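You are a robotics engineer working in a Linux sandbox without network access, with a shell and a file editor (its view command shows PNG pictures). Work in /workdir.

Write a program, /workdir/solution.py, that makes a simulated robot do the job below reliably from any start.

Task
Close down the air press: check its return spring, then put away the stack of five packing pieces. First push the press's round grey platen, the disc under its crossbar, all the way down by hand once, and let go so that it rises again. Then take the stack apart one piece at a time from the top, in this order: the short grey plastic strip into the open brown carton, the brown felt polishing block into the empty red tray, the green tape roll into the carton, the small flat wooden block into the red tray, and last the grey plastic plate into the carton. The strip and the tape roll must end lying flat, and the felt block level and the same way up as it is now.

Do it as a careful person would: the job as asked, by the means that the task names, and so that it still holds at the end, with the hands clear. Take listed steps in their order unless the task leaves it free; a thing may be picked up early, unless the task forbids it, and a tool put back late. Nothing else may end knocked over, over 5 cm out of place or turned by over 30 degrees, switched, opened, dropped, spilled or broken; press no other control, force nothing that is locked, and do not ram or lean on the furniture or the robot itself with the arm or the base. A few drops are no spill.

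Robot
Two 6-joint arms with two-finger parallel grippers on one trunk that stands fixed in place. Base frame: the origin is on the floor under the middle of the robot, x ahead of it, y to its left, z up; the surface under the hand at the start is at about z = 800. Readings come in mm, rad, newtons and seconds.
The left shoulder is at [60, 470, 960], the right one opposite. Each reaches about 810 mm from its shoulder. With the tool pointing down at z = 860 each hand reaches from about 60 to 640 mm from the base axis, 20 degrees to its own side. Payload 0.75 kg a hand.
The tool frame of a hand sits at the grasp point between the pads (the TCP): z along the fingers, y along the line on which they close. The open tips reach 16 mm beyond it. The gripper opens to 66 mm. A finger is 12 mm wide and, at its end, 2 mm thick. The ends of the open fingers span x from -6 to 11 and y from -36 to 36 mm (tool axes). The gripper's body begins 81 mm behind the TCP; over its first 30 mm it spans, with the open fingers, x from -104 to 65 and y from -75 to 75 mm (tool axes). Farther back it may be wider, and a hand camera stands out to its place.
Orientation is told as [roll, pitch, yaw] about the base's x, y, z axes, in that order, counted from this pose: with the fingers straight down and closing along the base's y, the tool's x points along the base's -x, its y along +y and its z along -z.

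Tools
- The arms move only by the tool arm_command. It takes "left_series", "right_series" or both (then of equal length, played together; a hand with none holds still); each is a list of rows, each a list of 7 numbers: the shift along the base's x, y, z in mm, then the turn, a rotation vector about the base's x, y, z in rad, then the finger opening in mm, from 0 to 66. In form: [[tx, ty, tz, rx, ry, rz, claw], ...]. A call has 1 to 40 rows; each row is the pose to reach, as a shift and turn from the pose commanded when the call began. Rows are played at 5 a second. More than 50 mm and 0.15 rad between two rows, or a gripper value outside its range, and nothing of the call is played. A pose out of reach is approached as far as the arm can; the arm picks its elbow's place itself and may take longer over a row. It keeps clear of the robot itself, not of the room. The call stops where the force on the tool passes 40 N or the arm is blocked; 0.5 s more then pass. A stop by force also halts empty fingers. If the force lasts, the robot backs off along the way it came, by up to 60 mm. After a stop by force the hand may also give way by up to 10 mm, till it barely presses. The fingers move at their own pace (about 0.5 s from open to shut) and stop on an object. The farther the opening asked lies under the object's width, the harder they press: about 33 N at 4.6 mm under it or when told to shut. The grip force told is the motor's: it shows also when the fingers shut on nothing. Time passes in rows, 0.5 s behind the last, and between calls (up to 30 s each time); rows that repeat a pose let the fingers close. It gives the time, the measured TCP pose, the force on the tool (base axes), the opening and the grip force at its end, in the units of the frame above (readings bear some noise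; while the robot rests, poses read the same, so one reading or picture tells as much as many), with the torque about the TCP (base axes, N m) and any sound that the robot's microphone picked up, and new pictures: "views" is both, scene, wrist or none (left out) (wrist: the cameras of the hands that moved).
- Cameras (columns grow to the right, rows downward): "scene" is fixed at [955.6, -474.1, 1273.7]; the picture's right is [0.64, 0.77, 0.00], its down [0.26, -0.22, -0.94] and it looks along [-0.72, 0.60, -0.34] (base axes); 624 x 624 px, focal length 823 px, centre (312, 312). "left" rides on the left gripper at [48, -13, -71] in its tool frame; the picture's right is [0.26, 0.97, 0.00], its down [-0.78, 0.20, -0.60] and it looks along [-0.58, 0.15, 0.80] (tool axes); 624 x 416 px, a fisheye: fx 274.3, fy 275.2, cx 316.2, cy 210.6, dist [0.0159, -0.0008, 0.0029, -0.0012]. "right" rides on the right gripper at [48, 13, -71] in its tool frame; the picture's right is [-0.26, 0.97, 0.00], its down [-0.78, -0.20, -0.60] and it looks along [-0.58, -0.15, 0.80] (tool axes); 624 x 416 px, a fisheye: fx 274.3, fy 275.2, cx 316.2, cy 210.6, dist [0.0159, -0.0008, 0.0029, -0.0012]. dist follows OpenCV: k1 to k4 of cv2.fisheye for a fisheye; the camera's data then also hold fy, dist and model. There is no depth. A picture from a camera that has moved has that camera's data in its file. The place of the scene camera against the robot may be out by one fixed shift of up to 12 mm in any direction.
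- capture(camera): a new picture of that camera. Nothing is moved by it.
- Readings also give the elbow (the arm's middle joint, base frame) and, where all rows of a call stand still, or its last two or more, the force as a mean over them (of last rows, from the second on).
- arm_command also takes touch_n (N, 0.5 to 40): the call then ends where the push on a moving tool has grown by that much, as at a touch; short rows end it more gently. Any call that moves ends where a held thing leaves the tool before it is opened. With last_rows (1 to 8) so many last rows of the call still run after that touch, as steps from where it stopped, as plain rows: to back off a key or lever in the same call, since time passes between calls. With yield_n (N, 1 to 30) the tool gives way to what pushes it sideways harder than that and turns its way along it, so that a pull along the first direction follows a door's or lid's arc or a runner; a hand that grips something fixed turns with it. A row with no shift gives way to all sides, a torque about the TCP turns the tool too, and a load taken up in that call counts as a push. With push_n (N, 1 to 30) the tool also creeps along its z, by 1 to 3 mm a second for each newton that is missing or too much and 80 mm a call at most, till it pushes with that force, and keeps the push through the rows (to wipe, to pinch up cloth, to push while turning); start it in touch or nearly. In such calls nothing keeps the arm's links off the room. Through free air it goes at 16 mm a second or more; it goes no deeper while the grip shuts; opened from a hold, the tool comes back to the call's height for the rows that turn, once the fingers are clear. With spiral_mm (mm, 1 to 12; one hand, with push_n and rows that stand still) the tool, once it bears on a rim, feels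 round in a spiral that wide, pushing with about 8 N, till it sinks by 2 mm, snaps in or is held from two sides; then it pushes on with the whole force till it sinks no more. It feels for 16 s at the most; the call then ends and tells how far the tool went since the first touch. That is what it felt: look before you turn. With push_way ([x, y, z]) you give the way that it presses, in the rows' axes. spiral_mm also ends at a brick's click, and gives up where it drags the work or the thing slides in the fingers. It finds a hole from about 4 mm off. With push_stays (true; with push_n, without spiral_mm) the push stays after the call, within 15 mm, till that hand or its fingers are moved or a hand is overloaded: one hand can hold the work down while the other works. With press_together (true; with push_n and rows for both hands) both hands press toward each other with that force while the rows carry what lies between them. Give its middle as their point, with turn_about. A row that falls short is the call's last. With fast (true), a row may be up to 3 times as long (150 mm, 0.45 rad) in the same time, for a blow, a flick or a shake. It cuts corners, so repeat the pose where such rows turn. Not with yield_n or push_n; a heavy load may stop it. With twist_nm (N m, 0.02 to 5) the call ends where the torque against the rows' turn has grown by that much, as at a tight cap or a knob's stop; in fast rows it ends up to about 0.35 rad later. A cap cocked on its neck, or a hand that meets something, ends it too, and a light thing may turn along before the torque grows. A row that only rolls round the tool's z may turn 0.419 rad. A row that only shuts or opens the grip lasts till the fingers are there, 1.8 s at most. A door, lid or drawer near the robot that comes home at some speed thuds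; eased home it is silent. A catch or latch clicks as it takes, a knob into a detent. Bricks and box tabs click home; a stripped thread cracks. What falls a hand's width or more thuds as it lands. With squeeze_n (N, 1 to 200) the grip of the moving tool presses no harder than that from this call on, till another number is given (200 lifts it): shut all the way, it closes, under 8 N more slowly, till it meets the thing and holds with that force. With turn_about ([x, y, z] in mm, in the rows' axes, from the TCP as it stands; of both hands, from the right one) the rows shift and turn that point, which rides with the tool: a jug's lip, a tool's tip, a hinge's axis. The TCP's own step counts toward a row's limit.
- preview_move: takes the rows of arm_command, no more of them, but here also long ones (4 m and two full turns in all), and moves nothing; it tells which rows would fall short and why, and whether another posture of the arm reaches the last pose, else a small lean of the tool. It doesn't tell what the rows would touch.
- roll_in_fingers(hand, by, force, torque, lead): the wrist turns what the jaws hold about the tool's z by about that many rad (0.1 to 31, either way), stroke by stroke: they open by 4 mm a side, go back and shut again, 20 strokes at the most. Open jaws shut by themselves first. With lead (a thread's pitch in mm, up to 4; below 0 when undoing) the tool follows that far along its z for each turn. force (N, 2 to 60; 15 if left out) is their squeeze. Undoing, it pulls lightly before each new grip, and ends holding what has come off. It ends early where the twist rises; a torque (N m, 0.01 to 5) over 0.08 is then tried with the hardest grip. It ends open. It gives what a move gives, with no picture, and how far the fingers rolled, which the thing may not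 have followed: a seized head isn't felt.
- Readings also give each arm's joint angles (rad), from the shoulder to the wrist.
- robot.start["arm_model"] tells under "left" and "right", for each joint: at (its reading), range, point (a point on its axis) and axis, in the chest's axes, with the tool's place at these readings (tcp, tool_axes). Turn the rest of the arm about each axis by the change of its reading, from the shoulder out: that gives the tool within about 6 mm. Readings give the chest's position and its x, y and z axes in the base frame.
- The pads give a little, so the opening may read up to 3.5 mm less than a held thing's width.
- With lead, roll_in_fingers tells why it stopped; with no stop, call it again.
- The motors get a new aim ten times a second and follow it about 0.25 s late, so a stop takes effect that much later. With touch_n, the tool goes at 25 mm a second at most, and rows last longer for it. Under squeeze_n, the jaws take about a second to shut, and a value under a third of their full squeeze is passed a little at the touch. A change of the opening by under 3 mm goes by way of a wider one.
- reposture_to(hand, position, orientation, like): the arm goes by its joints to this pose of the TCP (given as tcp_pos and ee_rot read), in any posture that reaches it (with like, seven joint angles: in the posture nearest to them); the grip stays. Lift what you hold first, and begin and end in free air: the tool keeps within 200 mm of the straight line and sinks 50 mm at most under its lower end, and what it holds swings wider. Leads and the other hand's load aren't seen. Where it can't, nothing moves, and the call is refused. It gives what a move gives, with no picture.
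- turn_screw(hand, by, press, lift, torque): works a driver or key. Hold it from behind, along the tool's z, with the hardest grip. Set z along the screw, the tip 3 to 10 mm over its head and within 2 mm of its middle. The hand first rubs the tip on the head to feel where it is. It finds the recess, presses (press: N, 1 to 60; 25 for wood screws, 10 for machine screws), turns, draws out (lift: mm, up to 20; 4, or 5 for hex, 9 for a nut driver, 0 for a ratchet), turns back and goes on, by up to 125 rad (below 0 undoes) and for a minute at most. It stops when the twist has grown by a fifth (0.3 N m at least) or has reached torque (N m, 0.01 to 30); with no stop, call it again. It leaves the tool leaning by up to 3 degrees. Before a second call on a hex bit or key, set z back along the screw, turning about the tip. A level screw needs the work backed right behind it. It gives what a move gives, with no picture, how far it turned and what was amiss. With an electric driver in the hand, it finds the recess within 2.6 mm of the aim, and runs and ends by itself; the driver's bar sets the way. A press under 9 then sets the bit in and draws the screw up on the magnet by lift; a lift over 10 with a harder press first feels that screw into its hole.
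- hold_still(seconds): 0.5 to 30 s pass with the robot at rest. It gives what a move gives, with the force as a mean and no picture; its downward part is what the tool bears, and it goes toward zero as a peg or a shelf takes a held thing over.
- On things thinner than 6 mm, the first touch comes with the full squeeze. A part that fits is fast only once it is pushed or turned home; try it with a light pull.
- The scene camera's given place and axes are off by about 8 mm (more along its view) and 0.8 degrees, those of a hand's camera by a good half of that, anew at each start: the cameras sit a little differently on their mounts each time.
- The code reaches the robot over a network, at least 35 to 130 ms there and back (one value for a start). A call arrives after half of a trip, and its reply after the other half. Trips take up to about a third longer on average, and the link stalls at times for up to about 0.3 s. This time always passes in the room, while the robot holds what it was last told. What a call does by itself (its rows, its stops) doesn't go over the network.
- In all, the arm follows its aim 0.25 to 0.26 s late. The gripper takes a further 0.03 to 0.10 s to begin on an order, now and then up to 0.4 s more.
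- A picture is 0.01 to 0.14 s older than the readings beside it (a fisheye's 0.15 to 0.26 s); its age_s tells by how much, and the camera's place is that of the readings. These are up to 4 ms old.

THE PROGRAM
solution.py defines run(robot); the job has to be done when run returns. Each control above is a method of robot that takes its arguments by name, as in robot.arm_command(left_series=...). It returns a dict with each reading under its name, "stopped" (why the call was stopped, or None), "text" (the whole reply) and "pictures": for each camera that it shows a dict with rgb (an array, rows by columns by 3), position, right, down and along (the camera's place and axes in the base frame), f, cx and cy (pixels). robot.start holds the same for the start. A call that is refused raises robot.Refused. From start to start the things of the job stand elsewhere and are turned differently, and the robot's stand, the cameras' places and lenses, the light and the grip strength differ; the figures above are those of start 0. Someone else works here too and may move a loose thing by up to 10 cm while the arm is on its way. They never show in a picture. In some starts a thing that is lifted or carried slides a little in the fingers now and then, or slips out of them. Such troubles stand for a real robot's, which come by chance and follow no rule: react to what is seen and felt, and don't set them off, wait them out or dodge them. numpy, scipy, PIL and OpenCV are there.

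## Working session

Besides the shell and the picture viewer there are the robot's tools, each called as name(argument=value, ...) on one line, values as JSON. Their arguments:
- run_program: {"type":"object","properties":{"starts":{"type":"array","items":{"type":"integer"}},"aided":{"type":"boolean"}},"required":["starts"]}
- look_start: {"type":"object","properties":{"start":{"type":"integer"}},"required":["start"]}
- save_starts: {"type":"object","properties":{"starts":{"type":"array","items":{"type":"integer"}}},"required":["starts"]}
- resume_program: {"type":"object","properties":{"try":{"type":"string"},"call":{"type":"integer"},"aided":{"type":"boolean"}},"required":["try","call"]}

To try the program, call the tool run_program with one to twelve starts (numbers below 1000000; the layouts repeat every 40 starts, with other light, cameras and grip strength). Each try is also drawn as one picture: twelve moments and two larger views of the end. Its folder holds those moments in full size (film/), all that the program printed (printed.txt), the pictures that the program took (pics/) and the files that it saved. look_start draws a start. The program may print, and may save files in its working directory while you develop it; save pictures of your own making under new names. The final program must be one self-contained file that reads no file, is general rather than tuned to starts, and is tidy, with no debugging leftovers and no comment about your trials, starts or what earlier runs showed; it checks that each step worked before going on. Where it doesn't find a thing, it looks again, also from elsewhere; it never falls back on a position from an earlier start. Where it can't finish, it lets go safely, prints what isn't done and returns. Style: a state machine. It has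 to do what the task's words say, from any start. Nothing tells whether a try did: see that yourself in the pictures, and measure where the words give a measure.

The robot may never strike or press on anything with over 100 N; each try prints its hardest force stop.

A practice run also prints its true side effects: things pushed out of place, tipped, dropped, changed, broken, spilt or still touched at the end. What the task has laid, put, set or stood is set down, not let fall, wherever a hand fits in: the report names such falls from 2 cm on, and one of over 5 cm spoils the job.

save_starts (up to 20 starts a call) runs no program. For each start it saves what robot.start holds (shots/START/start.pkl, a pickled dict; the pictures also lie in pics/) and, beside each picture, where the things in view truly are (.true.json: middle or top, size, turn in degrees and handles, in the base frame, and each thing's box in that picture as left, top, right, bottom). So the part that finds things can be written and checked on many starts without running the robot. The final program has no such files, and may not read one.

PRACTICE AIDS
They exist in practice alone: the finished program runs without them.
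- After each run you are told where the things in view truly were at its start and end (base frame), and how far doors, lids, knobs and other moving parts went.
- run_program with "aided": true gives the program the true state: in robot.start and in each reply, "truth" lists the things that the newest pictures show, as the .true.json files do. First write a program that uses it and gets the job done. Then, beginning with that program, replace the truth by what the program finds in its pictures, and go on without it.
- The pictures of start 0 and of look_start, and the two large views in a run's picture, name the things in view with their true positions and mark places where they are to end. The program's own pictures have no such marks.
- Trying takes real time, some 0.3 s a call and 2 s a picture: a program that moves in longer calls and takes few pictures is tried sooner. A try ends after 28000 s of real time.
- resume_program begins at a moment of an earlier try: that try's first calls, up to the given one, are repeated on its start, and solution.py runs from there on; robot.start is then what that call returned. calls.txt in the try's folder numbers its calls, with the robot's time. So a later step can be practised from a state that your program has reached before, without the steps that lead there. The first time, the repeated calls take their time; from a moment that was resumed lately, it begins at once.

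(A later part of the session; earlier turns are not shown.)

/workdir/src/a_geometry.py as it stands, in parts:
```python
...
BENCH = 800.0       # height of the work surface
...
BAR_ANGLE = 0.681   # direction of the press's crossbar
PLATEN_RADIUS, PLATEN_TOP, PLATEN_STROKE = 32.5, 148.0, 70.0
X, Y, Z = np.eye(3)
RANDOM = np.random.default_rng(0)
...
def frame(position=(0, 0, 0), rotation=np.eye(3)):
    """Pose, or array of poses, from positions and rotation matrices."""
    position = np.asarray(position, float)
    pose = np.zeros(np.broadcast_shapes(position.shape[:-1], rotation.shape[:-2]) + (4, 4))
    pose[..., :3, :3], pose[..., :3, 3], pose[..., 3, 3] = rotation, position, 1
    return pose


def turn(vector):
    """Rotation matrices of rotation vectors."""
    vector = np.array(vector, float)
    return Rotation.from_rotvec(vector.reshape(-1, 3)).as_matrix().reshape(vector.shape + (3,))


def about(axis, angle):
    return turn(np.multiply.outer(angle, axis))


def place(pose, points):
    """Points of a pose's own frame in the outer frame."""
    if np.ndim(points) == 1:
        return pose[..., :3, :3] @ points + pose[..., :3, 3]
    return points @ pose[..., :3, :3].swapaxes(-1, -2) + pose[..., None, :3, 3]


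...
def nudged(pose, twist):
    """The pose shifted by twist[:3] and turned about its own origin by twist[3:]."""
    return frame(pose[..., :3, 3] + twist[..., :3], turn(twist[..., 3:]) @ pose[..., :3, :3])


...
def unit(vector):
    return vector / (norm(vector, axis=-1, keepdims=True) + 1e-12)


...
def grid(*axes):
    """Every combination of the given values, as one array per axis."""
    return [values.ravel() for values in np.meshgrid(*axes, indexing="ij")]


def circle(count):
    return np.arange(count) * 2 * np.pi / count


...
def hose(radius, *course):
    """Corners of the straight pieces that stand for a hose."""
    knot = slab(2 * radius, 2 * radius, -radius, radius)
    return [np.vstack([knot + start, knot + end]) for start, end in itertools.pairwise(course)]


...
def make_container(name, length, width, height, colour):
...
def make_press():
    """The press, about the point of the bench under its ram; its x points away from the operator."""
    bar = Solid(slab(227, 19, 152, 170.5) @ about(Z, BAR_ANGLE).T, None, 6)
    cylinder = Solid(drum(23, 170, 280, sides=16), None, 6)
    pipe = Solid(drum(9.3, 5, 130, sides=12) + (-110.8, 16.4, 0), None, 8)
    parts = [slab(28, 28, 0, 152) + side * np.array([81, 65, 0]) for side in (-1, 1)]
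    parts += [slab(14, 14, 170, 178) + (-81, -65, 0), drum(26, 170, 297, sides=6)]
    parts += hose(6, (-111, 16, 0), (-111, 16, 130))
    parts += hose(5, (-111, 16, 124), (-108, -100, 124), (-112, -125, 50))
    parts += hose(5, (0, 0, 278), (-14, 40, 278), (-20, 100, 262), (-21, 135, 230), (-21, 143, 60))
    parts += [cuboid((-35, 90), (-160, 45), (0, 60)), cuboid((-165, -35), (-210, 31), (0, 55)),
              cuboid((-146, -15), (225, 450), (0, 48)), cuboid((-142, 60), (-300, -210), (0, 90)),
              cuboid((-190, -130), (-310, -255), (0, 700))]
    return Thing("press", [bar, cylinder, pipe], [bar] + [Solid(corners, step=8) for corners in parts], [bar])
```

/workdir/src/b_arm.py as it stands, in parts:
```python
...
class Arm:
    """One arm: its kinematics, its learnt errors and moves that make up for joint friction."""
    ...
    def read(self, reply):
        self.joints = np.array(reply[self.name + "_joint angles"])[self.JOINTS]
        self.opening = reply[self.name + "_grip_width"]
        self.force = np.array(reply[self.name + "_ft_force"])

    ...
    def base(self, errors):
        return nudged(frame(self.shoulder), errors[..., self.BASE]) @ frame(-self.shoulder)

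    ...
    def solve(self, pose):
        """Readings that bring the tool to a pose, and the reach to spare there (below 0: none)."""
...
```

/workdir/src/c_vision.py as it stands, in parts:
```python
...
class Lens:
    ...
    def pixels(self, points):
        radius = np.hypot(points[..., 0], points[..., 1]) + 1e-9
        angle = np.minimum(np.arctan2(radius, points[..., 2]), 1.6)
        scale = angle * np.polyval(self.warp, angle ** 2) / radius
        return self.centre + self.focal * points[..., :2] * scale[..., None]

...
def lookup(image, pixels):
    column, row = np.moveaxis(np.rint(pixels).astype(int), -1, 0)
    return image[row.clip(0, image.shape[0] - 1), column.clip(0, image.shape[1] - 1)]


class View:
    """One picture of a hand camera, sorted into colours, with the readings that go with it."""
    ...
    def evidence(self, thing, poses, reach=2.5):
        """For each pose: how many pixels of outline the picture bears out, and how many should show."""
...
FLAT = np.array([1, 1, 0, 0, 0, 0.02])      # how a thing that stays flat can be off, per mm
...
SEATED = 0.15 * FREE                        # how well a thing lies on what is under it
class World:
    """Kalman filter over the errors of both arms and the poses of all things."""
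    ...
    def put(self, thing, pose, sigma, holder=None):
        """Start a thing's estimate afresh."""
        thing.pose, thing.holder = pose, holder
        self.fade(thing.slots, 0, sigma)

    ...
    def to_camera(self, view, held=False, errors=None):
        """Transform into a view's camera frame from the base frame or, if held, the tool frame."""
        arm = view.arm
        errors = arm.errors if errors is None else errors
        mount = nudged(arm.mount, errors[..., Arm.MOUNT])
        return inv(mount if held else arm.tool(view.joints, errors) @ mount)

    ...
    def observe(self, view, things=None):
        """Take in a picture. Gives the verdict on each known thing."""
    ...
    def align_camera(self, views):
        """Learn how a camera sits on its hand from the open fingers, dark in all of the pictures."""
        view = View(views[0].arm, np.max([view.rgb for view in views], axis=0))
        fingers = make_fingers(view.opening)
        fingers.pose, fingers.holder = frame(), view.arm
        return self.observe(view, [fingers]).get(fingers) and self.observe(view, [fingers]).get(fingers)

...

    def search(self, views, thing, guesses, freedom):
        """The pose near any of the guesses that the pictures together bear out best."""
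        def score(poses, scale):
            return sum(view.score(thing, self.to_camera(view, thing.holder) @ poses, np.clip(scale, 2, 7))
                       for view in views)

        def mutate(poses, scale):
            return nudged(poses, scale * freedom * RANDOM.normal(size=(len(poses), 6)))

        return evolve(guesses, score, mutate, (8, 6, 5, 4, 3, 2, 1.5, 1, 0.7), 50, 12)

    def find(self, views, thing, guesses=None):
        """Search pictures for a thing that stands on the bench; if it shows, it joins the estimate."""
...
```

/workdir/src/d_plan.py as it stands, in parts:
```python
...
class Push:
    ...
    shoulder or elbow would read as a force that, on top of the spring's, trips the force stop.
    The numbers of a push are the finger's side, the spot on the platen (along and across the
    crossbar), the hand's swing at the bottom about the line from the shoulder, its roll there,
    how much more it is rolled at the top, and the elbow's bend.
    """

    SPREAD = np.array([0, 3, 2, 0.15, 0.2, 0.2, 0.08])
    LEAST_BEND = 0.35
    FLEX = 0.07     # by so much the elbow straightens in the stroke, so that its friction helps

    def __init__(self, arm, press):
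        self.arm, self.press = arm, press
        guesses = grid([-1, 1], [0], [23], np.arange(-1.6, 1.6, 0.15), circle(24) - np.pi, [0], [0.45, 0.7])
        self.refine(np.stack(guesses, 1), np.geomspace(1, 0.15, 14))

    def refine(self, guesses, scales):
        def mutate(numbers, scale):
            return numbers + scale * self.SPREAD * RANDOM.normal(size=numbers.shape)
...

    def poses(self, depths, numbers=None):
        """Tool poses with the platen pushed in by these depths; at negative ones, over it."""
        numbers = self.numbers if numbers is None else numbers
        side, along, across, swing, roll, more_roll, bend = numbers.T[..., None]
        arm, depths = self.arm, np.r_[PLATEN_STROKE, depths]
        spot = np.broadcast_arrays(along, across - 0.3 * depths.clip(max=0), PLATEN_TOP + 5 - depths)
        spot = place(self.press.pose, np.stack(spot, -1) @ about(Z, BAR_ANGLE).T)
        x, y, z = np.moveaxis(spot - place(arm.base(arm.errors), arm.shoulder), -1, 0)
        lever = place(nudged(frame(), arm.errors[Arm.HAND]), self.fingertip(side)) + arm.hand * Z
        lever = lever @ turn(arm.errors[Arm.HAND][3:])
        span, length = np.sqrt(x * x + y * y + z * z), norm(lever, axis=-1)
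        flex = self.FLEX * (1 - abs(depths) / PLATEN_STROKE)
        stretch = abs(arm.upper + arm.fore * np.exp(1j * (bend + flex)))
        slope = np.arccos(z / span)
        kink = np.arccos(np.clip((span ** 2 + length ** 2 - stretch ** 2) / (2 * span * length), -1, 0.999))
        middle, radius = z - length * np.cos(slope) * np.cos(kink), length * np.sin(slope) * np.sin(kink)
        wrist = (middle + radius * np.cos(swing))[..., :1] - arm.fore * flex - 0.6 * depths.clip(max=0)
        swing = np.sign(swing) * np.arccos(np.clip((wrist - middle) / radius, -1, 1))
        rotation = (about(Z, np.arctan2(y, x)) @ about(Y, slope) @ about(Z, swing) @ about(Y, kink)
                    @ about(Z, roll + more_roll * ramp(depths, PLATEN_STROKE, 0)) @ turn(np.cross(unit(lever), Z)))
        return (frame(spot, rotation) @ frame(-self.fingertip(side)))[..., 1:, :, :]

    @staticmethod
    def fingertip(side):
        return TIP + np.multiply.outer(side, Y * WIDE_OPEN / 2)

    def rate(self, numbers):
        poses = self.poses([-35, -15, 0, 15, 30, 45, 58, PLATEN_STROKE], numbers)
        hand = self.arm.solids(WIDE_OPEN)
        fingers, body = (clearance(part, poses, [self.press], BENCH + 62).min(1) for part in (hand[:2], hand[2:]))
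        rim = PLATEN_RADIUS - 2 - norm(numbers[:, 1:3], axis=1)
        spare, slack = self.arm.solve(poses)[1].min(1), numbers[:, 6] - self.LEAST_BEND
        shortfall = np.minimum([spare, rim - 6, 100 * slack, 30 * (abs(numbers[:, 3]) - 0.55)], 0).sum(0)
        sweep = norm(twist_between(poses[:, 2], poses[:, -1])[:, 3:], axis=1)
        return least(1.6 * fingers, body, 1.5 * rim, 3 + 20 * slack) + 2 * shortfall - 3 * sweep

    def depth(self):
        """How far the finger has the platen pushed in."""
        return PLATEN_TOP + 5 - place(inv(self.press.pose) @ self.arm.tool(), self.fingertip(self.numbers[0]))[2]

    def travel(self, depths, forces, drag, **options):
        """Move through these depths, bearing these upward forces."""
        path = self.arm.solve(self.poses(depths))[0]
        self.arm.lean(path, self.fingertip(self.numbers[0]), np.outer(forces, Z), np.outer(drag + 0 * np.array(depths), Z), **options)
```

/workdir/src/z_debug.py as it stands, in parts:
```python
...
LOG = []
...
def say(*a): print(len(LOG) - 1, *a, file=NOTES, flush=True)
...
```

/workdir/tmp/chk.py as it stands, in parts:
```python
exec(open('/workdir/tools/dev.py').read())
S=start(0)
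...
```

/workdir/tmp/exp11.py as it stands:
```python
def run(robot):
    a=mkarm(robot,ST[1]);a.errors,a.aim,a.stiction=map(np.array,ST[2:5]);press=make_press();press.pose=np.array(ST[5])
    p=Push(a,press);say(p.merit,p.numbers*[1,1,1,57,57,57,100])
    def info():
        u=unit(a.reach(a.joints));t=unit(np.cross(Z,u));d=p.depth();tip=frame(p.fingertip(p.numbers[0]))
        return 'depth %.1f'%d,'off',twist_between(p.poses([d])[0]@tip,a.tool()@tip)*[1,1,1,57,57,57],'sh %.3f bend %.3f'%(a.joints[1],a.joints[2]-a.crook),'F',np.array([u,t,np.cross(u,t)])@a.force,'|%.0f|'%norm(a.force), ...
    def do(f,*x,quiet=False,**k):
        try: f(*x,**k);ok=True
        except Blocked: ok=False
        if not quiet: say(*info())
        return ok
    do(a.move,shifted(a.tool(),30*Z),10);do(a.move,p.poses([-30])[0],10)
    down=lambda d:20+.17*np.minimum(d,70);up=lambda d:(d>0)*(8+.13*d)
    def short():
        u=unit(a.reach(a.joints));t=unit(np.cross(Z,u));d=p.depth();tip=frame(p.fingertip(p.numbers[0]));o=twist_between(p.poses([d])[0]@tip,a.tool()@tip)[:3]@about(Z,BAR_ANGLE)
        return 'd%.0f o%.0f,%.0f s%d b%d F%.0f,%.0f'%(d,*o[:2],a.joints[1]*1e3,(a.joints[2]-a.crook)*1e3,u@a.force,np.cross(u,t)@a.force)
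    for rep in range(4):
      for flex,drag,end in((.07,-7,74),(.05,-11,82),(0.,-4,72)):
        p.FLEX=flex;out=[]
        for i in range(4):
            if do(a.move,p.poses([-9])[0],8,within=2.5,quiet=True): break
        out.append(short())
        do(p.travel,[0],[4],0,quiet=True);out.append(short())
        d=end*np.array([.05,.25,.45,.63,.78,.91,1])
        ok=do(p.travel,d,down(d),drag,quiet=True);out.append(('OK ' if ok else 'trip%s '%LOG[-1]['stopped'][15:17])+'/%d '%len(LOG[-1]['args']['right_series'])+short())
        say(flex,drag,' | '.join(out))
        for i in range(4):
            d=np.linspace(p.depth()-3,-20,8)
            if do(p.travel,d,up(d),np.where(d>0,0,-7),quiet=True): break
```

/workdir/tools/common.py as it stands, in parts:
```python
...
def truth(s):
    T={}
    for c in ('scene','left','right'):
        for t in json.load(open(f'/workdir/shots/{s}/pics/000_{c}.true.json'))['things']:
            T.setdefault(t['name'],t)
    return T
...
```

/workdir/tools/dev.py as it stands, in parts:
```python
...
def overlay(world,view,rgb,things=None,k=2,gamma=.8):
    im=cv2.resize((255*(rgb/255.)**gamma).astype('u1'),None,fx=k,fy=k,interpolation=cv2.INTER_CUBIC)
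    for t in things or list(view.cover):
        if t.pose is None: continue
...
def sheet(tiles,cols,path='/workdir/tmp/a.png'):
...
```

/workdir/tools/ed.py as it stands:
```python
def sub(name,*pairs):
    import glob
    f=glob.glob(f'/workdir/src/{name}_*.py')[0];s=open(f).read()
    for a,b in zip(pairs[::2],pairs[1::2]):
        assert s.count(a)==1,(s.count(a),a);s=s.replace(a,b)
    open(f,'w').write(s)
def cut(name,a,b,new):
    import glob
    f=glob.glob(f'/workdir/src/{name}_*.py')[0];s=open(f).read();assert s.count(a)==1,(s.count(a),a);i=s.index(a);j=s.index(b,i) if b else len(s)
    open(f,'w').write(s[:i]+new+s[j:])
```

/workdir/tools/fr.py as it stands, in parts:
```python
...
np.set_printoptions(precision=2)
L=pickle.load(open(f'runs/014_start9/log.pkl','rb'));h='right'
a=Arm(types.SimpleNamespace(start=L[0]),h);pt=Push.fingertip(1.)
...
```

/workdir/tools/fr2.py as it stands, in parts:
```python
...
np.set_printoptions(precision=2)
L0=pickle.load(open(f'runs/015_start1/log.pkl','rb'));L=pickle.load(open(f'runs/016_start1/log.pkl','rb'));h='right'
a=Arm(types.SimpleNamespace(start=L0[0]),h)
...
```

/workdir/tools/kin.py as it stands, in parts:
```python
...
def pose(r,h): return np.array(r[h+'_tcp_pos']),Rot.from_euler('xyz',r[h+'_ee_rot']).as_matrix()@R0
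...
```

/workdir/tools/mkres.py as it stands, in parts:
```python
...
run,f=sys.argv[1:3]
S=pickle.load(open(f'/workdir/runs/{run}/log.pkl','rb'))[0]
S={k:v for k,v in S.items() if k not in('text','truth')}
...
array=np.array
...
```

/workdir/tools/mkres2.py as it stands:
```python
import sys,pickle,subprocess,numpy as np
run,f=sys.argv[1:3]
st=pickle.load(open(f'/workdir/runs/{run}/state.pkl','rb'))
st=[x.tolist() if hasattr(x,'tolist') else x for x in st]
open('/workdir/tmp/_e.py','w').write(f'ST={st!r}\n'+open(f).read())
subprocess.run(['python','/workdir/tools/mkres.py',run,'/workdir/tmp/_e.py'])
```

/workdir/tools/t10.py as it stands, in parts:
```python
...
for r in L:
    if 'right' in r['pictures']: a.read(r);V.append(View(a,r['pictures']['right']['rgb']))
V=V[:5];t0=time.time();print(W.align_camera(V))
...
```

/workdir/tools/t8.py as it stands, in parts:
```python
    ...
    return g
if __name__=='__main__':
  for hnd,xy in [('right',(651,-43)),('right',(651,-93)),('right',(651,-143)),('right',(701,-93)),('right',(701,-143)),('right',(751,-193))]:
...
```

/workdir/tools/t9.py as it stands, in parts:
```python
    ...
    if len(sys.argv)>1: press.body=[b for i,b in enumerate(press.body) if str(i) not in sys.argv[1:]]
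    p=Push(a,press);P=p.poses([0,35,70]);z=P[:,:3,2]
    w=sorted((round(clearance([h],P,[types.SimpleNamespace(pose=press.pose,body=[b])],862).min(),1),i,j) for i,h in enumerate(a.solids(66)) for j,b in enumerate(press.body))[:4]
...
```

```bash
cd /workdir && cat > tmp/e.py <<'EOF'
from ed import *
cut('d','    def poses(self','    @staticmethod','''    def poses(self, depths, to_go=0, numbers=None):
        """Tool poses at these depths (below 0: over the platen) with so much of a stroke to go."""
        numbers = self.numbers if numbers is None else numbers
        side, along, across, swing, roll, more_roll, bend = numbers.T[..., None]
        arm, (depths, to_go) = self.arm, np.broadcast_arrays(depths, to_go)
        lever = place(nudged(frame(), arm.errors[Arm.HAND]), self.fingertip(side)) + arm.hand * Z
        lever = lever @ turn(arm.errors[Arm.HAND][3:])

        def triangle(depth, bend):
            """Shoulder, wrist and fingertip; the wrist's height is middle + radius * cos(swing)."""
            spot = np.broadcast_arrays(along, across - 0.3 * depth.clip(max=0), PLATEN_TOP + 5 - depth)
            spot = place(self.press.pose, np.stack(spot, -1) @ about(Z, BAR_ANGLE).T)
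            x, y, z = np.moveaxis(spot - place(arm.base(arm.errors), arm.shoulder), -1, 0)
            span, length = np.sqrt(x * x + y * y + z * z), norm(lever, axis=-1)
            stretch, slope = abs(arm.upper + arm.fore * np.exp(1j * bend)), np.arccos(z / span)
            kink = np.arccos(np.clip((span ** 2 + length ** 2 - stretch ** 2) / (2 * span * length), -1, 0.999))
            return (frame(spot, about(Z, np.arctan2(y, x)) @ about(Y, slope)), kink,
                    z - length * np.cos(slope) * np.cos(kink), length * np.sin(slope) * np.sin(kink))

        *_, middle, radius = triangle(depths + to_go, bend)
        wrist = middle + radius * np.cos(swing) - arm.fore * self.FLEX * to_go
        tip, kink, middle, radius = triangle(depths, bend + self.FLEX * to_go)
        swing = np.sign(swing) * np.arccos(np.clip((wrist - middle) / radius, -1, 1))
        rotation = about(Z, swing) @ about(Y, kink) @ about(Z, roll + more_roll * to_go / self.STROKE)
        return tip @ frame(0 * Z, rotation @ turn(np.cross(unit(lever), Z))) @ frame(-self.fingertip(side))

''')
sub('d','''    FLEX = 0.07     # by so much the elbow straightens in the stroke, so that its friction helps
''','''    STROKE = 38.0   # the longest single stroke
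    FLEX = 0.003    # by so much the elbow straightens per mm of a stroke, so that its friction helps
''','''self.poses([-35, -15, 0, 15, 30, 45, 58, PLATEN_STROKE], numbers)''','''self.poses([-35, -15, 0, 19, 38, 32, 51, 70], self.STROKE * np.array([1, 1, 1, 0.5, 0, 1, 0.5, 0]), numbers)''',
'''def travel(self, depths, forces, drag, **options):''','''def travel(self, depths, to_go, forces, drag, **options):''','''self.arm.solve(self.poses(depths))[0]''','''self.arm.solve(self.poses(depths, to_go))[0]''')
EOF
PYTHONPATH=tools python tmp/e.py; sed -i 's/P=p.poses(\[0,35,70\])/P=p.poses([0,38,70],[38,0,0])/' tools/t9.py; python tools/t9.py
python - <<'EOF'
s=open('/workdir/tmp/exp11.py').read()
s=s[:s.index('    for rep in')].replace('p.poses([-30])','p.poses([-30],38)')+'''    for rep in range(3):
      for flex,drag,step in((.003,-9,3.5),(.002,-9,3.5),(.003,-11,2.2),(.003,-6,4.5)):
        p.FLEX=flex;out=[]
        for i in range(4):
            if do(a.move,p.poses([-9],38)[0],8,within=2.5,quiet=True): break
        def go(*x):
            ok=do(p.travel,*x,quiet=True);out.append(('' if ok else 'TRIP%s/%d '%(LOG[-1]['stopped'][15:17],len(LOG[-1]['args']['right_series'])))+short());return ok
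        do(p.travel,[0],38,[4],0,quiet=True)
        d=np.linspace(1,38,int(37/step)+1);ok=go(d,38-d,down(d),drag)
        if ok:
            d=p.depth()-np.arange(1,6);ok=go(d,np.linspace(0,72-d[-1],6)[1:],up(d),4)
        if ok:
            d=np.linspace(d[-1]+2,77,int((75-d[-1])/step)+1);ok=go(d,72-d,down(d),drag)
        say(flex,drag,step,' | '.join(out))
        for i in range(4):
            d=np.linspace(p.depth()-3,-20,10)
            if do(p.travel,d,np.clip(p.depth()-d,0,38),up(d),np.where(d>0,0,-7),quiet=True): break
'''
open('/workdir/tmp/exp11.py','w').write(s)
EOF
python tools/mkres2.py 020_start3 tmp/exp11.py
```

```text
left (651, -43) 8.0 [ 1.   4.  22.7] [  32. -149.  -33.   42.] tilt [96. 75.] head [-23. -24.] [(7.8, 0.0, 0.0), (8.3, 1.0, 0.0), (8.7, 1.0, 5.0), (11.9, 1.0, 6.0)] 4s
right (651, -43) -0.6 [-1.  -2.3 24.3] [-39.  50.  15.  20.] tilt [74. 53.] head [ 5. 14.] [(1.2, 4.0, 5.0), (1.3, 4.0, 0.0), (2.4, 0.0, 0.0), (5.7, 4.0, 1.0)] 5s
left (651, -93) 2.6 [-1.   2.  24.1] [ 34.  32. -34.  24.] tilt [99. 78.] head [-29. -30.] [(4.6, 0.0, 5.0), (7.6, 0.0, 6.0), (8.8, 1.0, 0.0), (8.9, 2.0, 5.0)] 4s
right (651, -93) 4.9 [-1.   9.7 22. ] [-41.  34.  16.  32.] tilt [72. 50.] head [1. 9.] [(7.1, 0.0, 0.0), (7.8, 5.0, 5.0), (7.8, 6.0, 5.0), (8.6, 4.0, 0.0)] 5s
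right (651, -143) 8.0 [-1.   2.2 20.4] [-41.  31.  13.  43.] tilt [69. 47.] head [-6.  1.] [(9.6, 0.0, 0.0), (10.1, 7.0, 9.0), (10.5, 6.0, 5.0), (12.0, 0.0, 4.0)] 5s
right (701, -143) 4.5 [-1.   4.  23.4] [-35.  28.  15.  30.] tilt [70. 49.] head [-2.  9.] [(6.4, 0.0, 0.0), (7.6, 4.0, 0.0), (7.8, 4.0, 5.0), (8.4, 6.0, 5.0)] 5s
right (701, -93) -1.1 [-1.  -5.2 23.8] [-35.  47.  15.  20.] tilt [74. 53.] head [ 2. 13.] [(0.7, 4.0, 5.0), (1.2, 4.0, 0.0), (2.3, 0.0, 0.0), (4.7, 4.0, 1.0)] 5s
right (751, -193) 2.1 [-1.   8.3 22.7] [-32.  20.  20.  23.] tilt [72. 51.] head [-2. 11.] [(5.1, 4.0, 5.0), (5.2, 5.0, 5.0), (5.5, 6.0, 5.0), (7.3, 0.0, 0.0)] 4s
```

resume_program(try="020_start3", call=17)

```text
start 3: the program ran to its end; ended at 291 s after 99 calls; force stops 7, the hardest at 43 N; side effects: none; picture: runs/025_start3/film.png
truly, at the start (base frame, mm): press platen middle [701.0, -93.0, 946.0], slid to -0.0 (shut 0.0, open 70.0); short grey plastic strip middle [410.0, -80.0, 882.0], turned -90.0 degrees; coaster carton middle [466.0, 76.0, 822.0], turned -171.0 degrees; felt polishing block middle [410.0, -80.0, 858.0], turned -90.0 degrees; red parts tray middle [349.0, -269.0, 816.0], turned 163.0 degrees; insulating tape middle [410.0, -80.0, 832.0], turned -90.0 degrees; wooden packing piece middle [410.0, -80.0, 819.0], turned -90.0 degrees; grey plastic plate middle [410.0, -80.0, 807.0], turned -90.0 degrees; clamp pad middle [577.0, -184.0, 830.0], slid to -0.0 (shut 0.0, open 30.0); pine blank middle [622.0, 197.0, 834.0], turned -88.0 degrees
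truly, at the end (base frame, mm): press platen middle [701.0, -93.0, 946.0], slid to -0.0 (shut 0.0, open 70.0); short grey plastic strip middle [410.0, -80.0, 882.0], turned -90.0 degrees; coaster carton middle [466.0, 76.0, 822.0], turned -171.0 degrees; felt polishing block middle [410.0, -80.0, 858.0], turned -90.0 degrees; red parts tray middle [349.0, -269.0, 816.0], turned 163.0 degrees; insulating tape middle [410.0, -80.0, 832.0], turned -90.0 degrees; wooden packing piece middle [410.0, -80.0, 819.0], turned -90.0 degrees; grey plastic plate middle [410.0, -80.0, 807.0], turned -90.0 degrees; grooved pine coaster middle [719.0, -214.0, 864.0], turned -90.0 degrees; clamp pad middle [577.0, -184.0, 830.0], slid to -0.0 (shut 0.0, open 30.0); pine blank middle [622.0, 197.0, 834.0], turned -88.0 degrees; pine blank middle [621.0, 197.0, 822.0], turned -88.0 degrees; blue glue dauber middle [740.0, 195.0, 826.0], turned -80.0 degrees; transfer pusher middle [731.0, -319.0, 873.0], slid to -0.0 (shut 0.0, open 122.0); black suction head middle [703.0, -345.0, 885.0], turned -90.0 degrees; black vacuum lever middle [863.0, 215.0, 883.0], turned to -25.0 degrees (shut -25.0, open 25.0)
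truly, parts that move: press platen slides from 0 (shut) to 70 (open) mm: -0 at the start, -0 to 70 on the way, -0 at the end; clamp pad slides from 0 (shut) to 30 (open) mm: -0 at the start, -0 to -0 on the way, -0 at the end; transfer pusher slides from 0 (shut) to 122 (open) mm: -0 at the start, -0 to -0 on the way, -0 at the end; black vacuum lever turns from -25 (shut) to 25 (open) degrees: -25 at the start, -25 to -25 on the way, -25 at the end
```

```bash
cd /workdir && grep -v STOP $(ls -d runs/* | tail -1)/notes.txt;  grep -c STOP $(ls -d runs/* | tail -1)/notes.txt
```

```text
0 -0.3460009812528301 [ -1.   -4.7  23.7 -35.3  49.   13.2  36.1]
1 depth -30.9 off [13.1 -2.7  0.  -9.5 -1.9  3.5] sh 1.124 bend 0.036 F [ 5.   2.  -7.7] |9| t 71.5
2 depth -21.5 off [ -0.4  -1.3   0.  -12.9 -17.9  -4.3] sh 1.009 bend 0.486 F [32.2  0.5 -9.3] |34| t 76.2
7 0.003 -9 3.5 d31 o-4,-2 s1022 b383 F-2,25 | d26 o-1,1 s1094 b499 F3,18 | TRIP16/16 d61 o-5,3 s1061 b368 F8,6
14 0.002 -9 3.5 d37 o-4,-1 s1030 b385 F-2,22 | d36 o-2,3 s1096 b446 F5,17 | d71 o-4,1 s1075 b375 F1,28
22 0.003 -11 2.2 d21 o-4,1 s1018 b357 F-16,25 | d20 o-2,4 s1093 b539 F5,13 | TRIP28/28 d57 o-5,4 s1056 b359 F17,2
30 0.003 -6 4.5 d35 o-5,-1 s1028 b378 F18,25 | d31 o-2,0 s1086 b504 F-0,20 | TRIP12/12 d63 o-5,3 s1061 b376 F-3,2
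41 0.003 -9 3.5 d34 o-5,0 s1022 b387 F-10,22 | d30 o-2,2 s1091 b495 F6,18 | d70 o-6,2 s1070 b375 F6,29
48 0.002 -9 3.5 d33 o-4,3 s1022 b387 F-7,24 | d32 o-1,4 s1096 b457 F5,16 | d71 o-3,3 s1075 b375 F11,27
55 0.003 -11 2.2 d29 o-3,1 s1025 b366 F-17,24 | d24 o0,4 s1094 b511 F12,19 | d69 o-6,6 s1070 b361 F-26,29
65 0.003 -6 4.5 d37 o-5,2 s1025 b389 F4,24 | d31 o-0,5 s1093 b483 F3,19 | d71 o-5,4 s1070 b375 F-19,31
72 0.003 -9 3.5 d31 o-4,1 s1028 b364 F-23,26 | d27 o-1,4 s1093 b504 F6,17 | TRIP13/16 d48 o-1,2 s1066 b408 F21,4
83 0.002 -9 3.5 d30 o-5,1 s1020 b380 F-18,24 | d29 o-2,3 s1091 b469 F5,17 | TRIP14/16 d54 o-3,2 s1059 b406 F9,5
90 0.003 -11 2.2 d26 o-4,1 s1020 b368 F-23,24 | d23 o1,4 s1094 b518 F11,16 | TRIP26/26 d60 o-3,3 s1059 b369 F-3,6
98 0.003 -6 4.5 d34 o-7,-1 s1012 b406 F6,25 | d29 o-2,3 s1084 b511 F10,18 | TRIP12/12 d59 o-5,1 s1054 b411 F-6,4
8
```

```bash
cd /workdir && cat tools/t10.py tools/common.py; cat > tools/t12.py <<'EOF'
exec(open('/workdir/tools/dev.py').read())
def load(run,h='right',n=5):
    L=pickle.load(open(f'/workdir/runs/{run}/log.pkl','rb'));a=Arm(types.SimpleNamespace(start=L[0]),h);V=[]
    for r in L[1:]:
        if h in r.get('pictures',{}) and len(V)<n: a.read(r);V.append(View(a,r['pictures'][h]['rgb']))
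    return L,a,V
if __name__=='__main__':
    tiles=[]
    for run,xy in (('020_start3',(700.6,-97.1)),):
        L,a,V=load(run);press=make_press();W=World([a],[press]);W.align_camera(V)
        W.put(press,frame(xy+(800,)),FLAT*[8,8,0,0,0,.5]+SEATED)
        for v in V+V: W.observe(v)
        for v in V:
            im=overlay(W,v,v.rgb,k=1)
            for so in press.body[6:12]:
                for u in v.lens.pixels(place(W.to_camera(v)@press.pose,so.corners.reshape(2,8,3).mean(1))): cv2.circle(im,tuple(map(int,u)),3,(255,255,0),-1)
            tiles.append(im)
    sheet(tiles,2)
EOF
python tools/t12.py
```

```text
exec(open('/workdir/tools/t2.py').read().split('D={}')[0])
L=pickle.load(open('runs/006_start4/log.pkl','rb'));a=Arm(types.SimpleNamespace(start=L[0]),'right');press=make_press();th=mk();stack,hs=make_stack(th[2:]);W=World([a],th+[press,stack]);V=[]
for r in L:
    if 'right' in r['pictures']: a.read(r);V.append(View(a,r['pictures']['right']['rgb']))
V=V[:5];t0=time.time();print(W.align_camera(V))
for v in V:
    if W.find([v],th[0]): break
for u in V:
    if u is not v: W.observe(u)
print(time.time()-t0);W.find(V,th[1]);print(time.time()-t0);W.find(V,stack);print(time.time()-t0)
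W.find(V,press,frame(np.c_[tuple(grid(np.arange(550,850,8),np.arange(-350,150,8),[BENCH]))]));print(time.time()-t0)
for t in W.known(): print(t.name,t.pose[:3,3])
print({k:v['centre'] for k,v in truth(4).items()})
print(plan_route(a,frame((280,-100,1000),pointing(0.)),hand_solids(66),W.known())[0],a.lag(a.joints,1)*1e3)
import json,pickle,glob,os,numpy as np
def truth(s):
    T={}
    for c in ('scene','left','right'):
        for t in json.load(open(f'/workdir/shots/{s}/pics/000_{c}.true.json'))['things']:
            T.setdefault(t['name'],t)
    return T
def start(s): return pickle.load(open(f'/workdir/shots/{s}/start.pkl','rb'))
def project(p,X):
    X=np.atleast_2d(np.asarray(X,float))-np.asarray(p['position'])
    x,y,z=X@np.asarray(p['right']),X@np.asarray(p['down']),X@np.asarray(p['along'])
    if p.get('model')=='fisheye':
        r=np.hypot(x,y);th=np.arctan2(r,z);k=p['dist']
        td=th*(1+k[0]*th**2+k[1]*th**4+k[2]*th**6+k[3]*th**8)
        return np.c_[p['cx']+p['f']*td*x/r,p['cy']+p['fy']*td*y/r]
    return np.c_[p['cx']+p['f']*x/z,p['cy']+p['f']*y/z]
```

View /workdir/tmp/a.png

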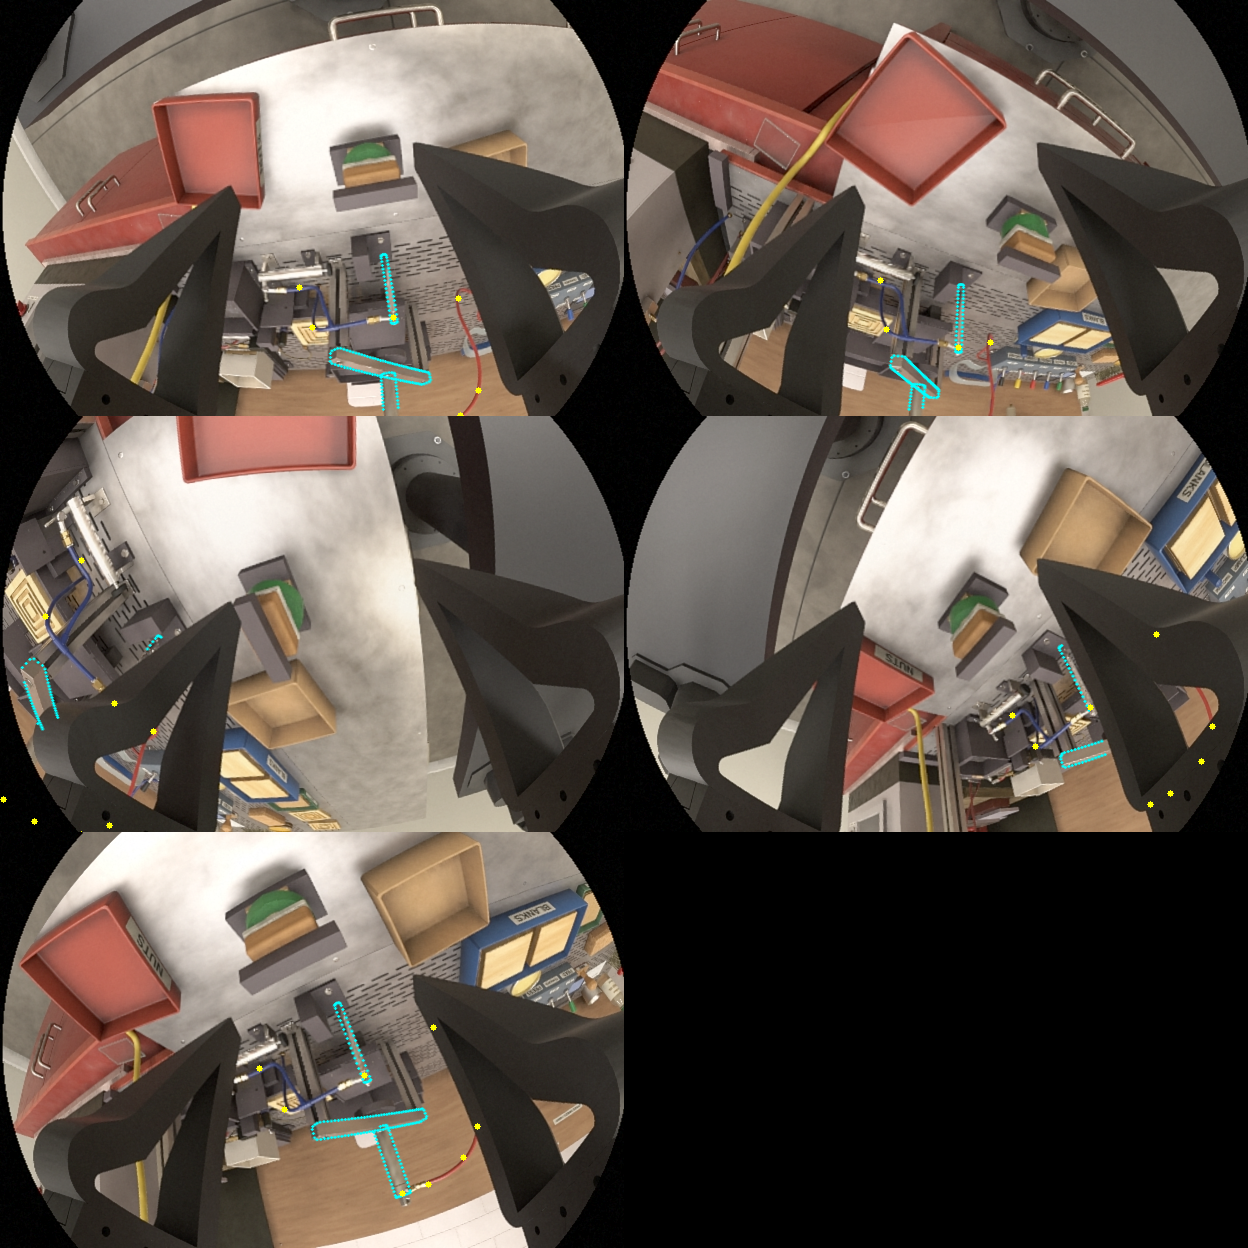

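```bash
cd /workdir && cat > tmp/e.py <<'EOF'
from ed import *
sub('a','''    parts += hose(5, (-111, 16, 124), (-108, -100, 124), (-112, -125, 50))
    parts += hose(5, (0, 0, 278), (-14, 40, 278), (-20, 100, 262), (-21, 135, 230), (-21, 143, 60))
''','''    parts += hose(5, (-111, 16, 124), *HOSES["blue"]) + hose(5, (0, 0, 278), *HOSES["red"])
''','''X, Y, Z = np.eye(3)''','''HOSES = {"blue": [(-110, -20, 124), (-108, -100, 124), (-112, -125, 50)],       # in the press's frame
         "red": [(-14, 40, 278), (-20, 100, 262), (-21, 135, 230), (-21, 143, 60)]}
X, Y, Z = np.eye(3)''')
sub('c','''    def search(self''','''    def press_guesses(self, views):
        """The places along the bench's far side that lay the press's hoses on thin coloured lines."""
        poses = frame(np.stack(grid(np.arange(450, 900, 5), np.arange(-450, 450, 5), [BENCH]), 1))
        misses = np.zeros(len(poses))
        for view, (colour, course) in itertools.product(views, HOSES.items()):
            lines = cv2.morphologyEx(view.colours[colour], cv2.MORPH_TOPHAT, np.ones((9, 9)))
            gaps = cv2.distanceTransform(np.uint8(lines < 0.5), cv2.DIST_L2, 3)
            points = np.linspace(course[:-1], course[1:], 4, endpoint=False).reshape(-1, 3)
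            misses += lookup(gaps, view.lens.pixels(place(self.to_camera(view) @ poses, points))).clip(max=10).sum(1)
        return poses[np.argsort(misses)[:50]]

    def search(self''')
EOF
PYTHONPATH=tools python tmp/e.py
cat > tools/t13.py <<'EOF'
__name__='x';exec(open('/workdir/tools/t12.py').read())
print({k:v for k,v in truth(0).items() if k in('press platen','insulating tape')})
for run in ('011_start3','011_start9','014_start9','015_start1','020_start3'):
    L,a,V=load(run);press=make_press();tray=make_container('tray',150,130,32,'red');W=World([a],[press,tray]);W.align_camera(V)
    for v in V:
        if W.find([v],tray): break
    for u in V:
        if u is not v: W.observe(u)
    t0=time.time();G=W.press_guesses(V);t1=time.time();W.find(V,press,G)
    print(run,G[0,:2,3],G[:,:2,3].std(0),press.pose[:3,3],np.degrees(press.pose[1,0]),[np.ravel(v.evidence(press,(W.to_camera(v)@press.pose)[None])).round() for v in V],t1-t0,time.time()-t1)
EOF
python tools/t13.py
```

```text
{'press platen': {'name': 'press platen', 'centre': [651.0, -43.0, 946.0], 'moves': 'slides', 'axis': [0.0, 0.0, -1.0], 'now': -0.0, 'shut_open': [0.0, 70.0], 'box': [469, 484, 565, 529]}, 'insulating tape': {'name': 'insulating tape', 'centre': [360.0, -30.0, 832.0], 'size': [62.0, 62.0, 19.0], 'yaw': -90.0, 'tilt': 0, 'foot_top_z': [823.0, 842.0], 'box': [256, 448, 316, 481]}}
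011_start3 [710. -90.] [11.6  9.3] [701.5 -98.4 800. ] -0.28866261135831606 [array([410., 464.]), array([256., 349.]), array([142., 172.]), array([151., 182.]), array([528., 598.])] 0.1319112777709961 2.7711710929870605
011_start9 [ 660. -140.] [12.6  8.5] [ 655.6 -143.6  800. ] 0.2551354022169303 [array([451., 511.]), array([356., 440.]), array([333., 414.]), array([381., 450.]), array([590., 647.])] 0.13028383255004883 2.799163341522217
014_start9 [ 660. -140.] [13.1  8.1] [ 656.6 -145.1  800. ] -0.016680358140817652 [array([460., 508.]), array([352., 438.]), array([324., 421.]), array([369., 453.]), array([602., 644.])] 0.11742997169494629 2.95694899559021
015_start1 [645. -80.] [ 9.8 11. ] [641.5 -85.  800. ] 0.3884635994264047 [array([418., 479.]), array([274., 353.]), array([158., 185.]), array([329., 367.]), array([592., 662.])] 0.13170433044433594 2.8282275199890137
020_start3 [715. -90.] [12.4  8.8] [708.1 -99.5 800. ] -0.40896875796377147 [array([392., 460.]), array([241., 348.]), array([137., 195.]), array([149., 179.]), array([521., 586.])] 0.1380922794342041 2.77363657951355
```

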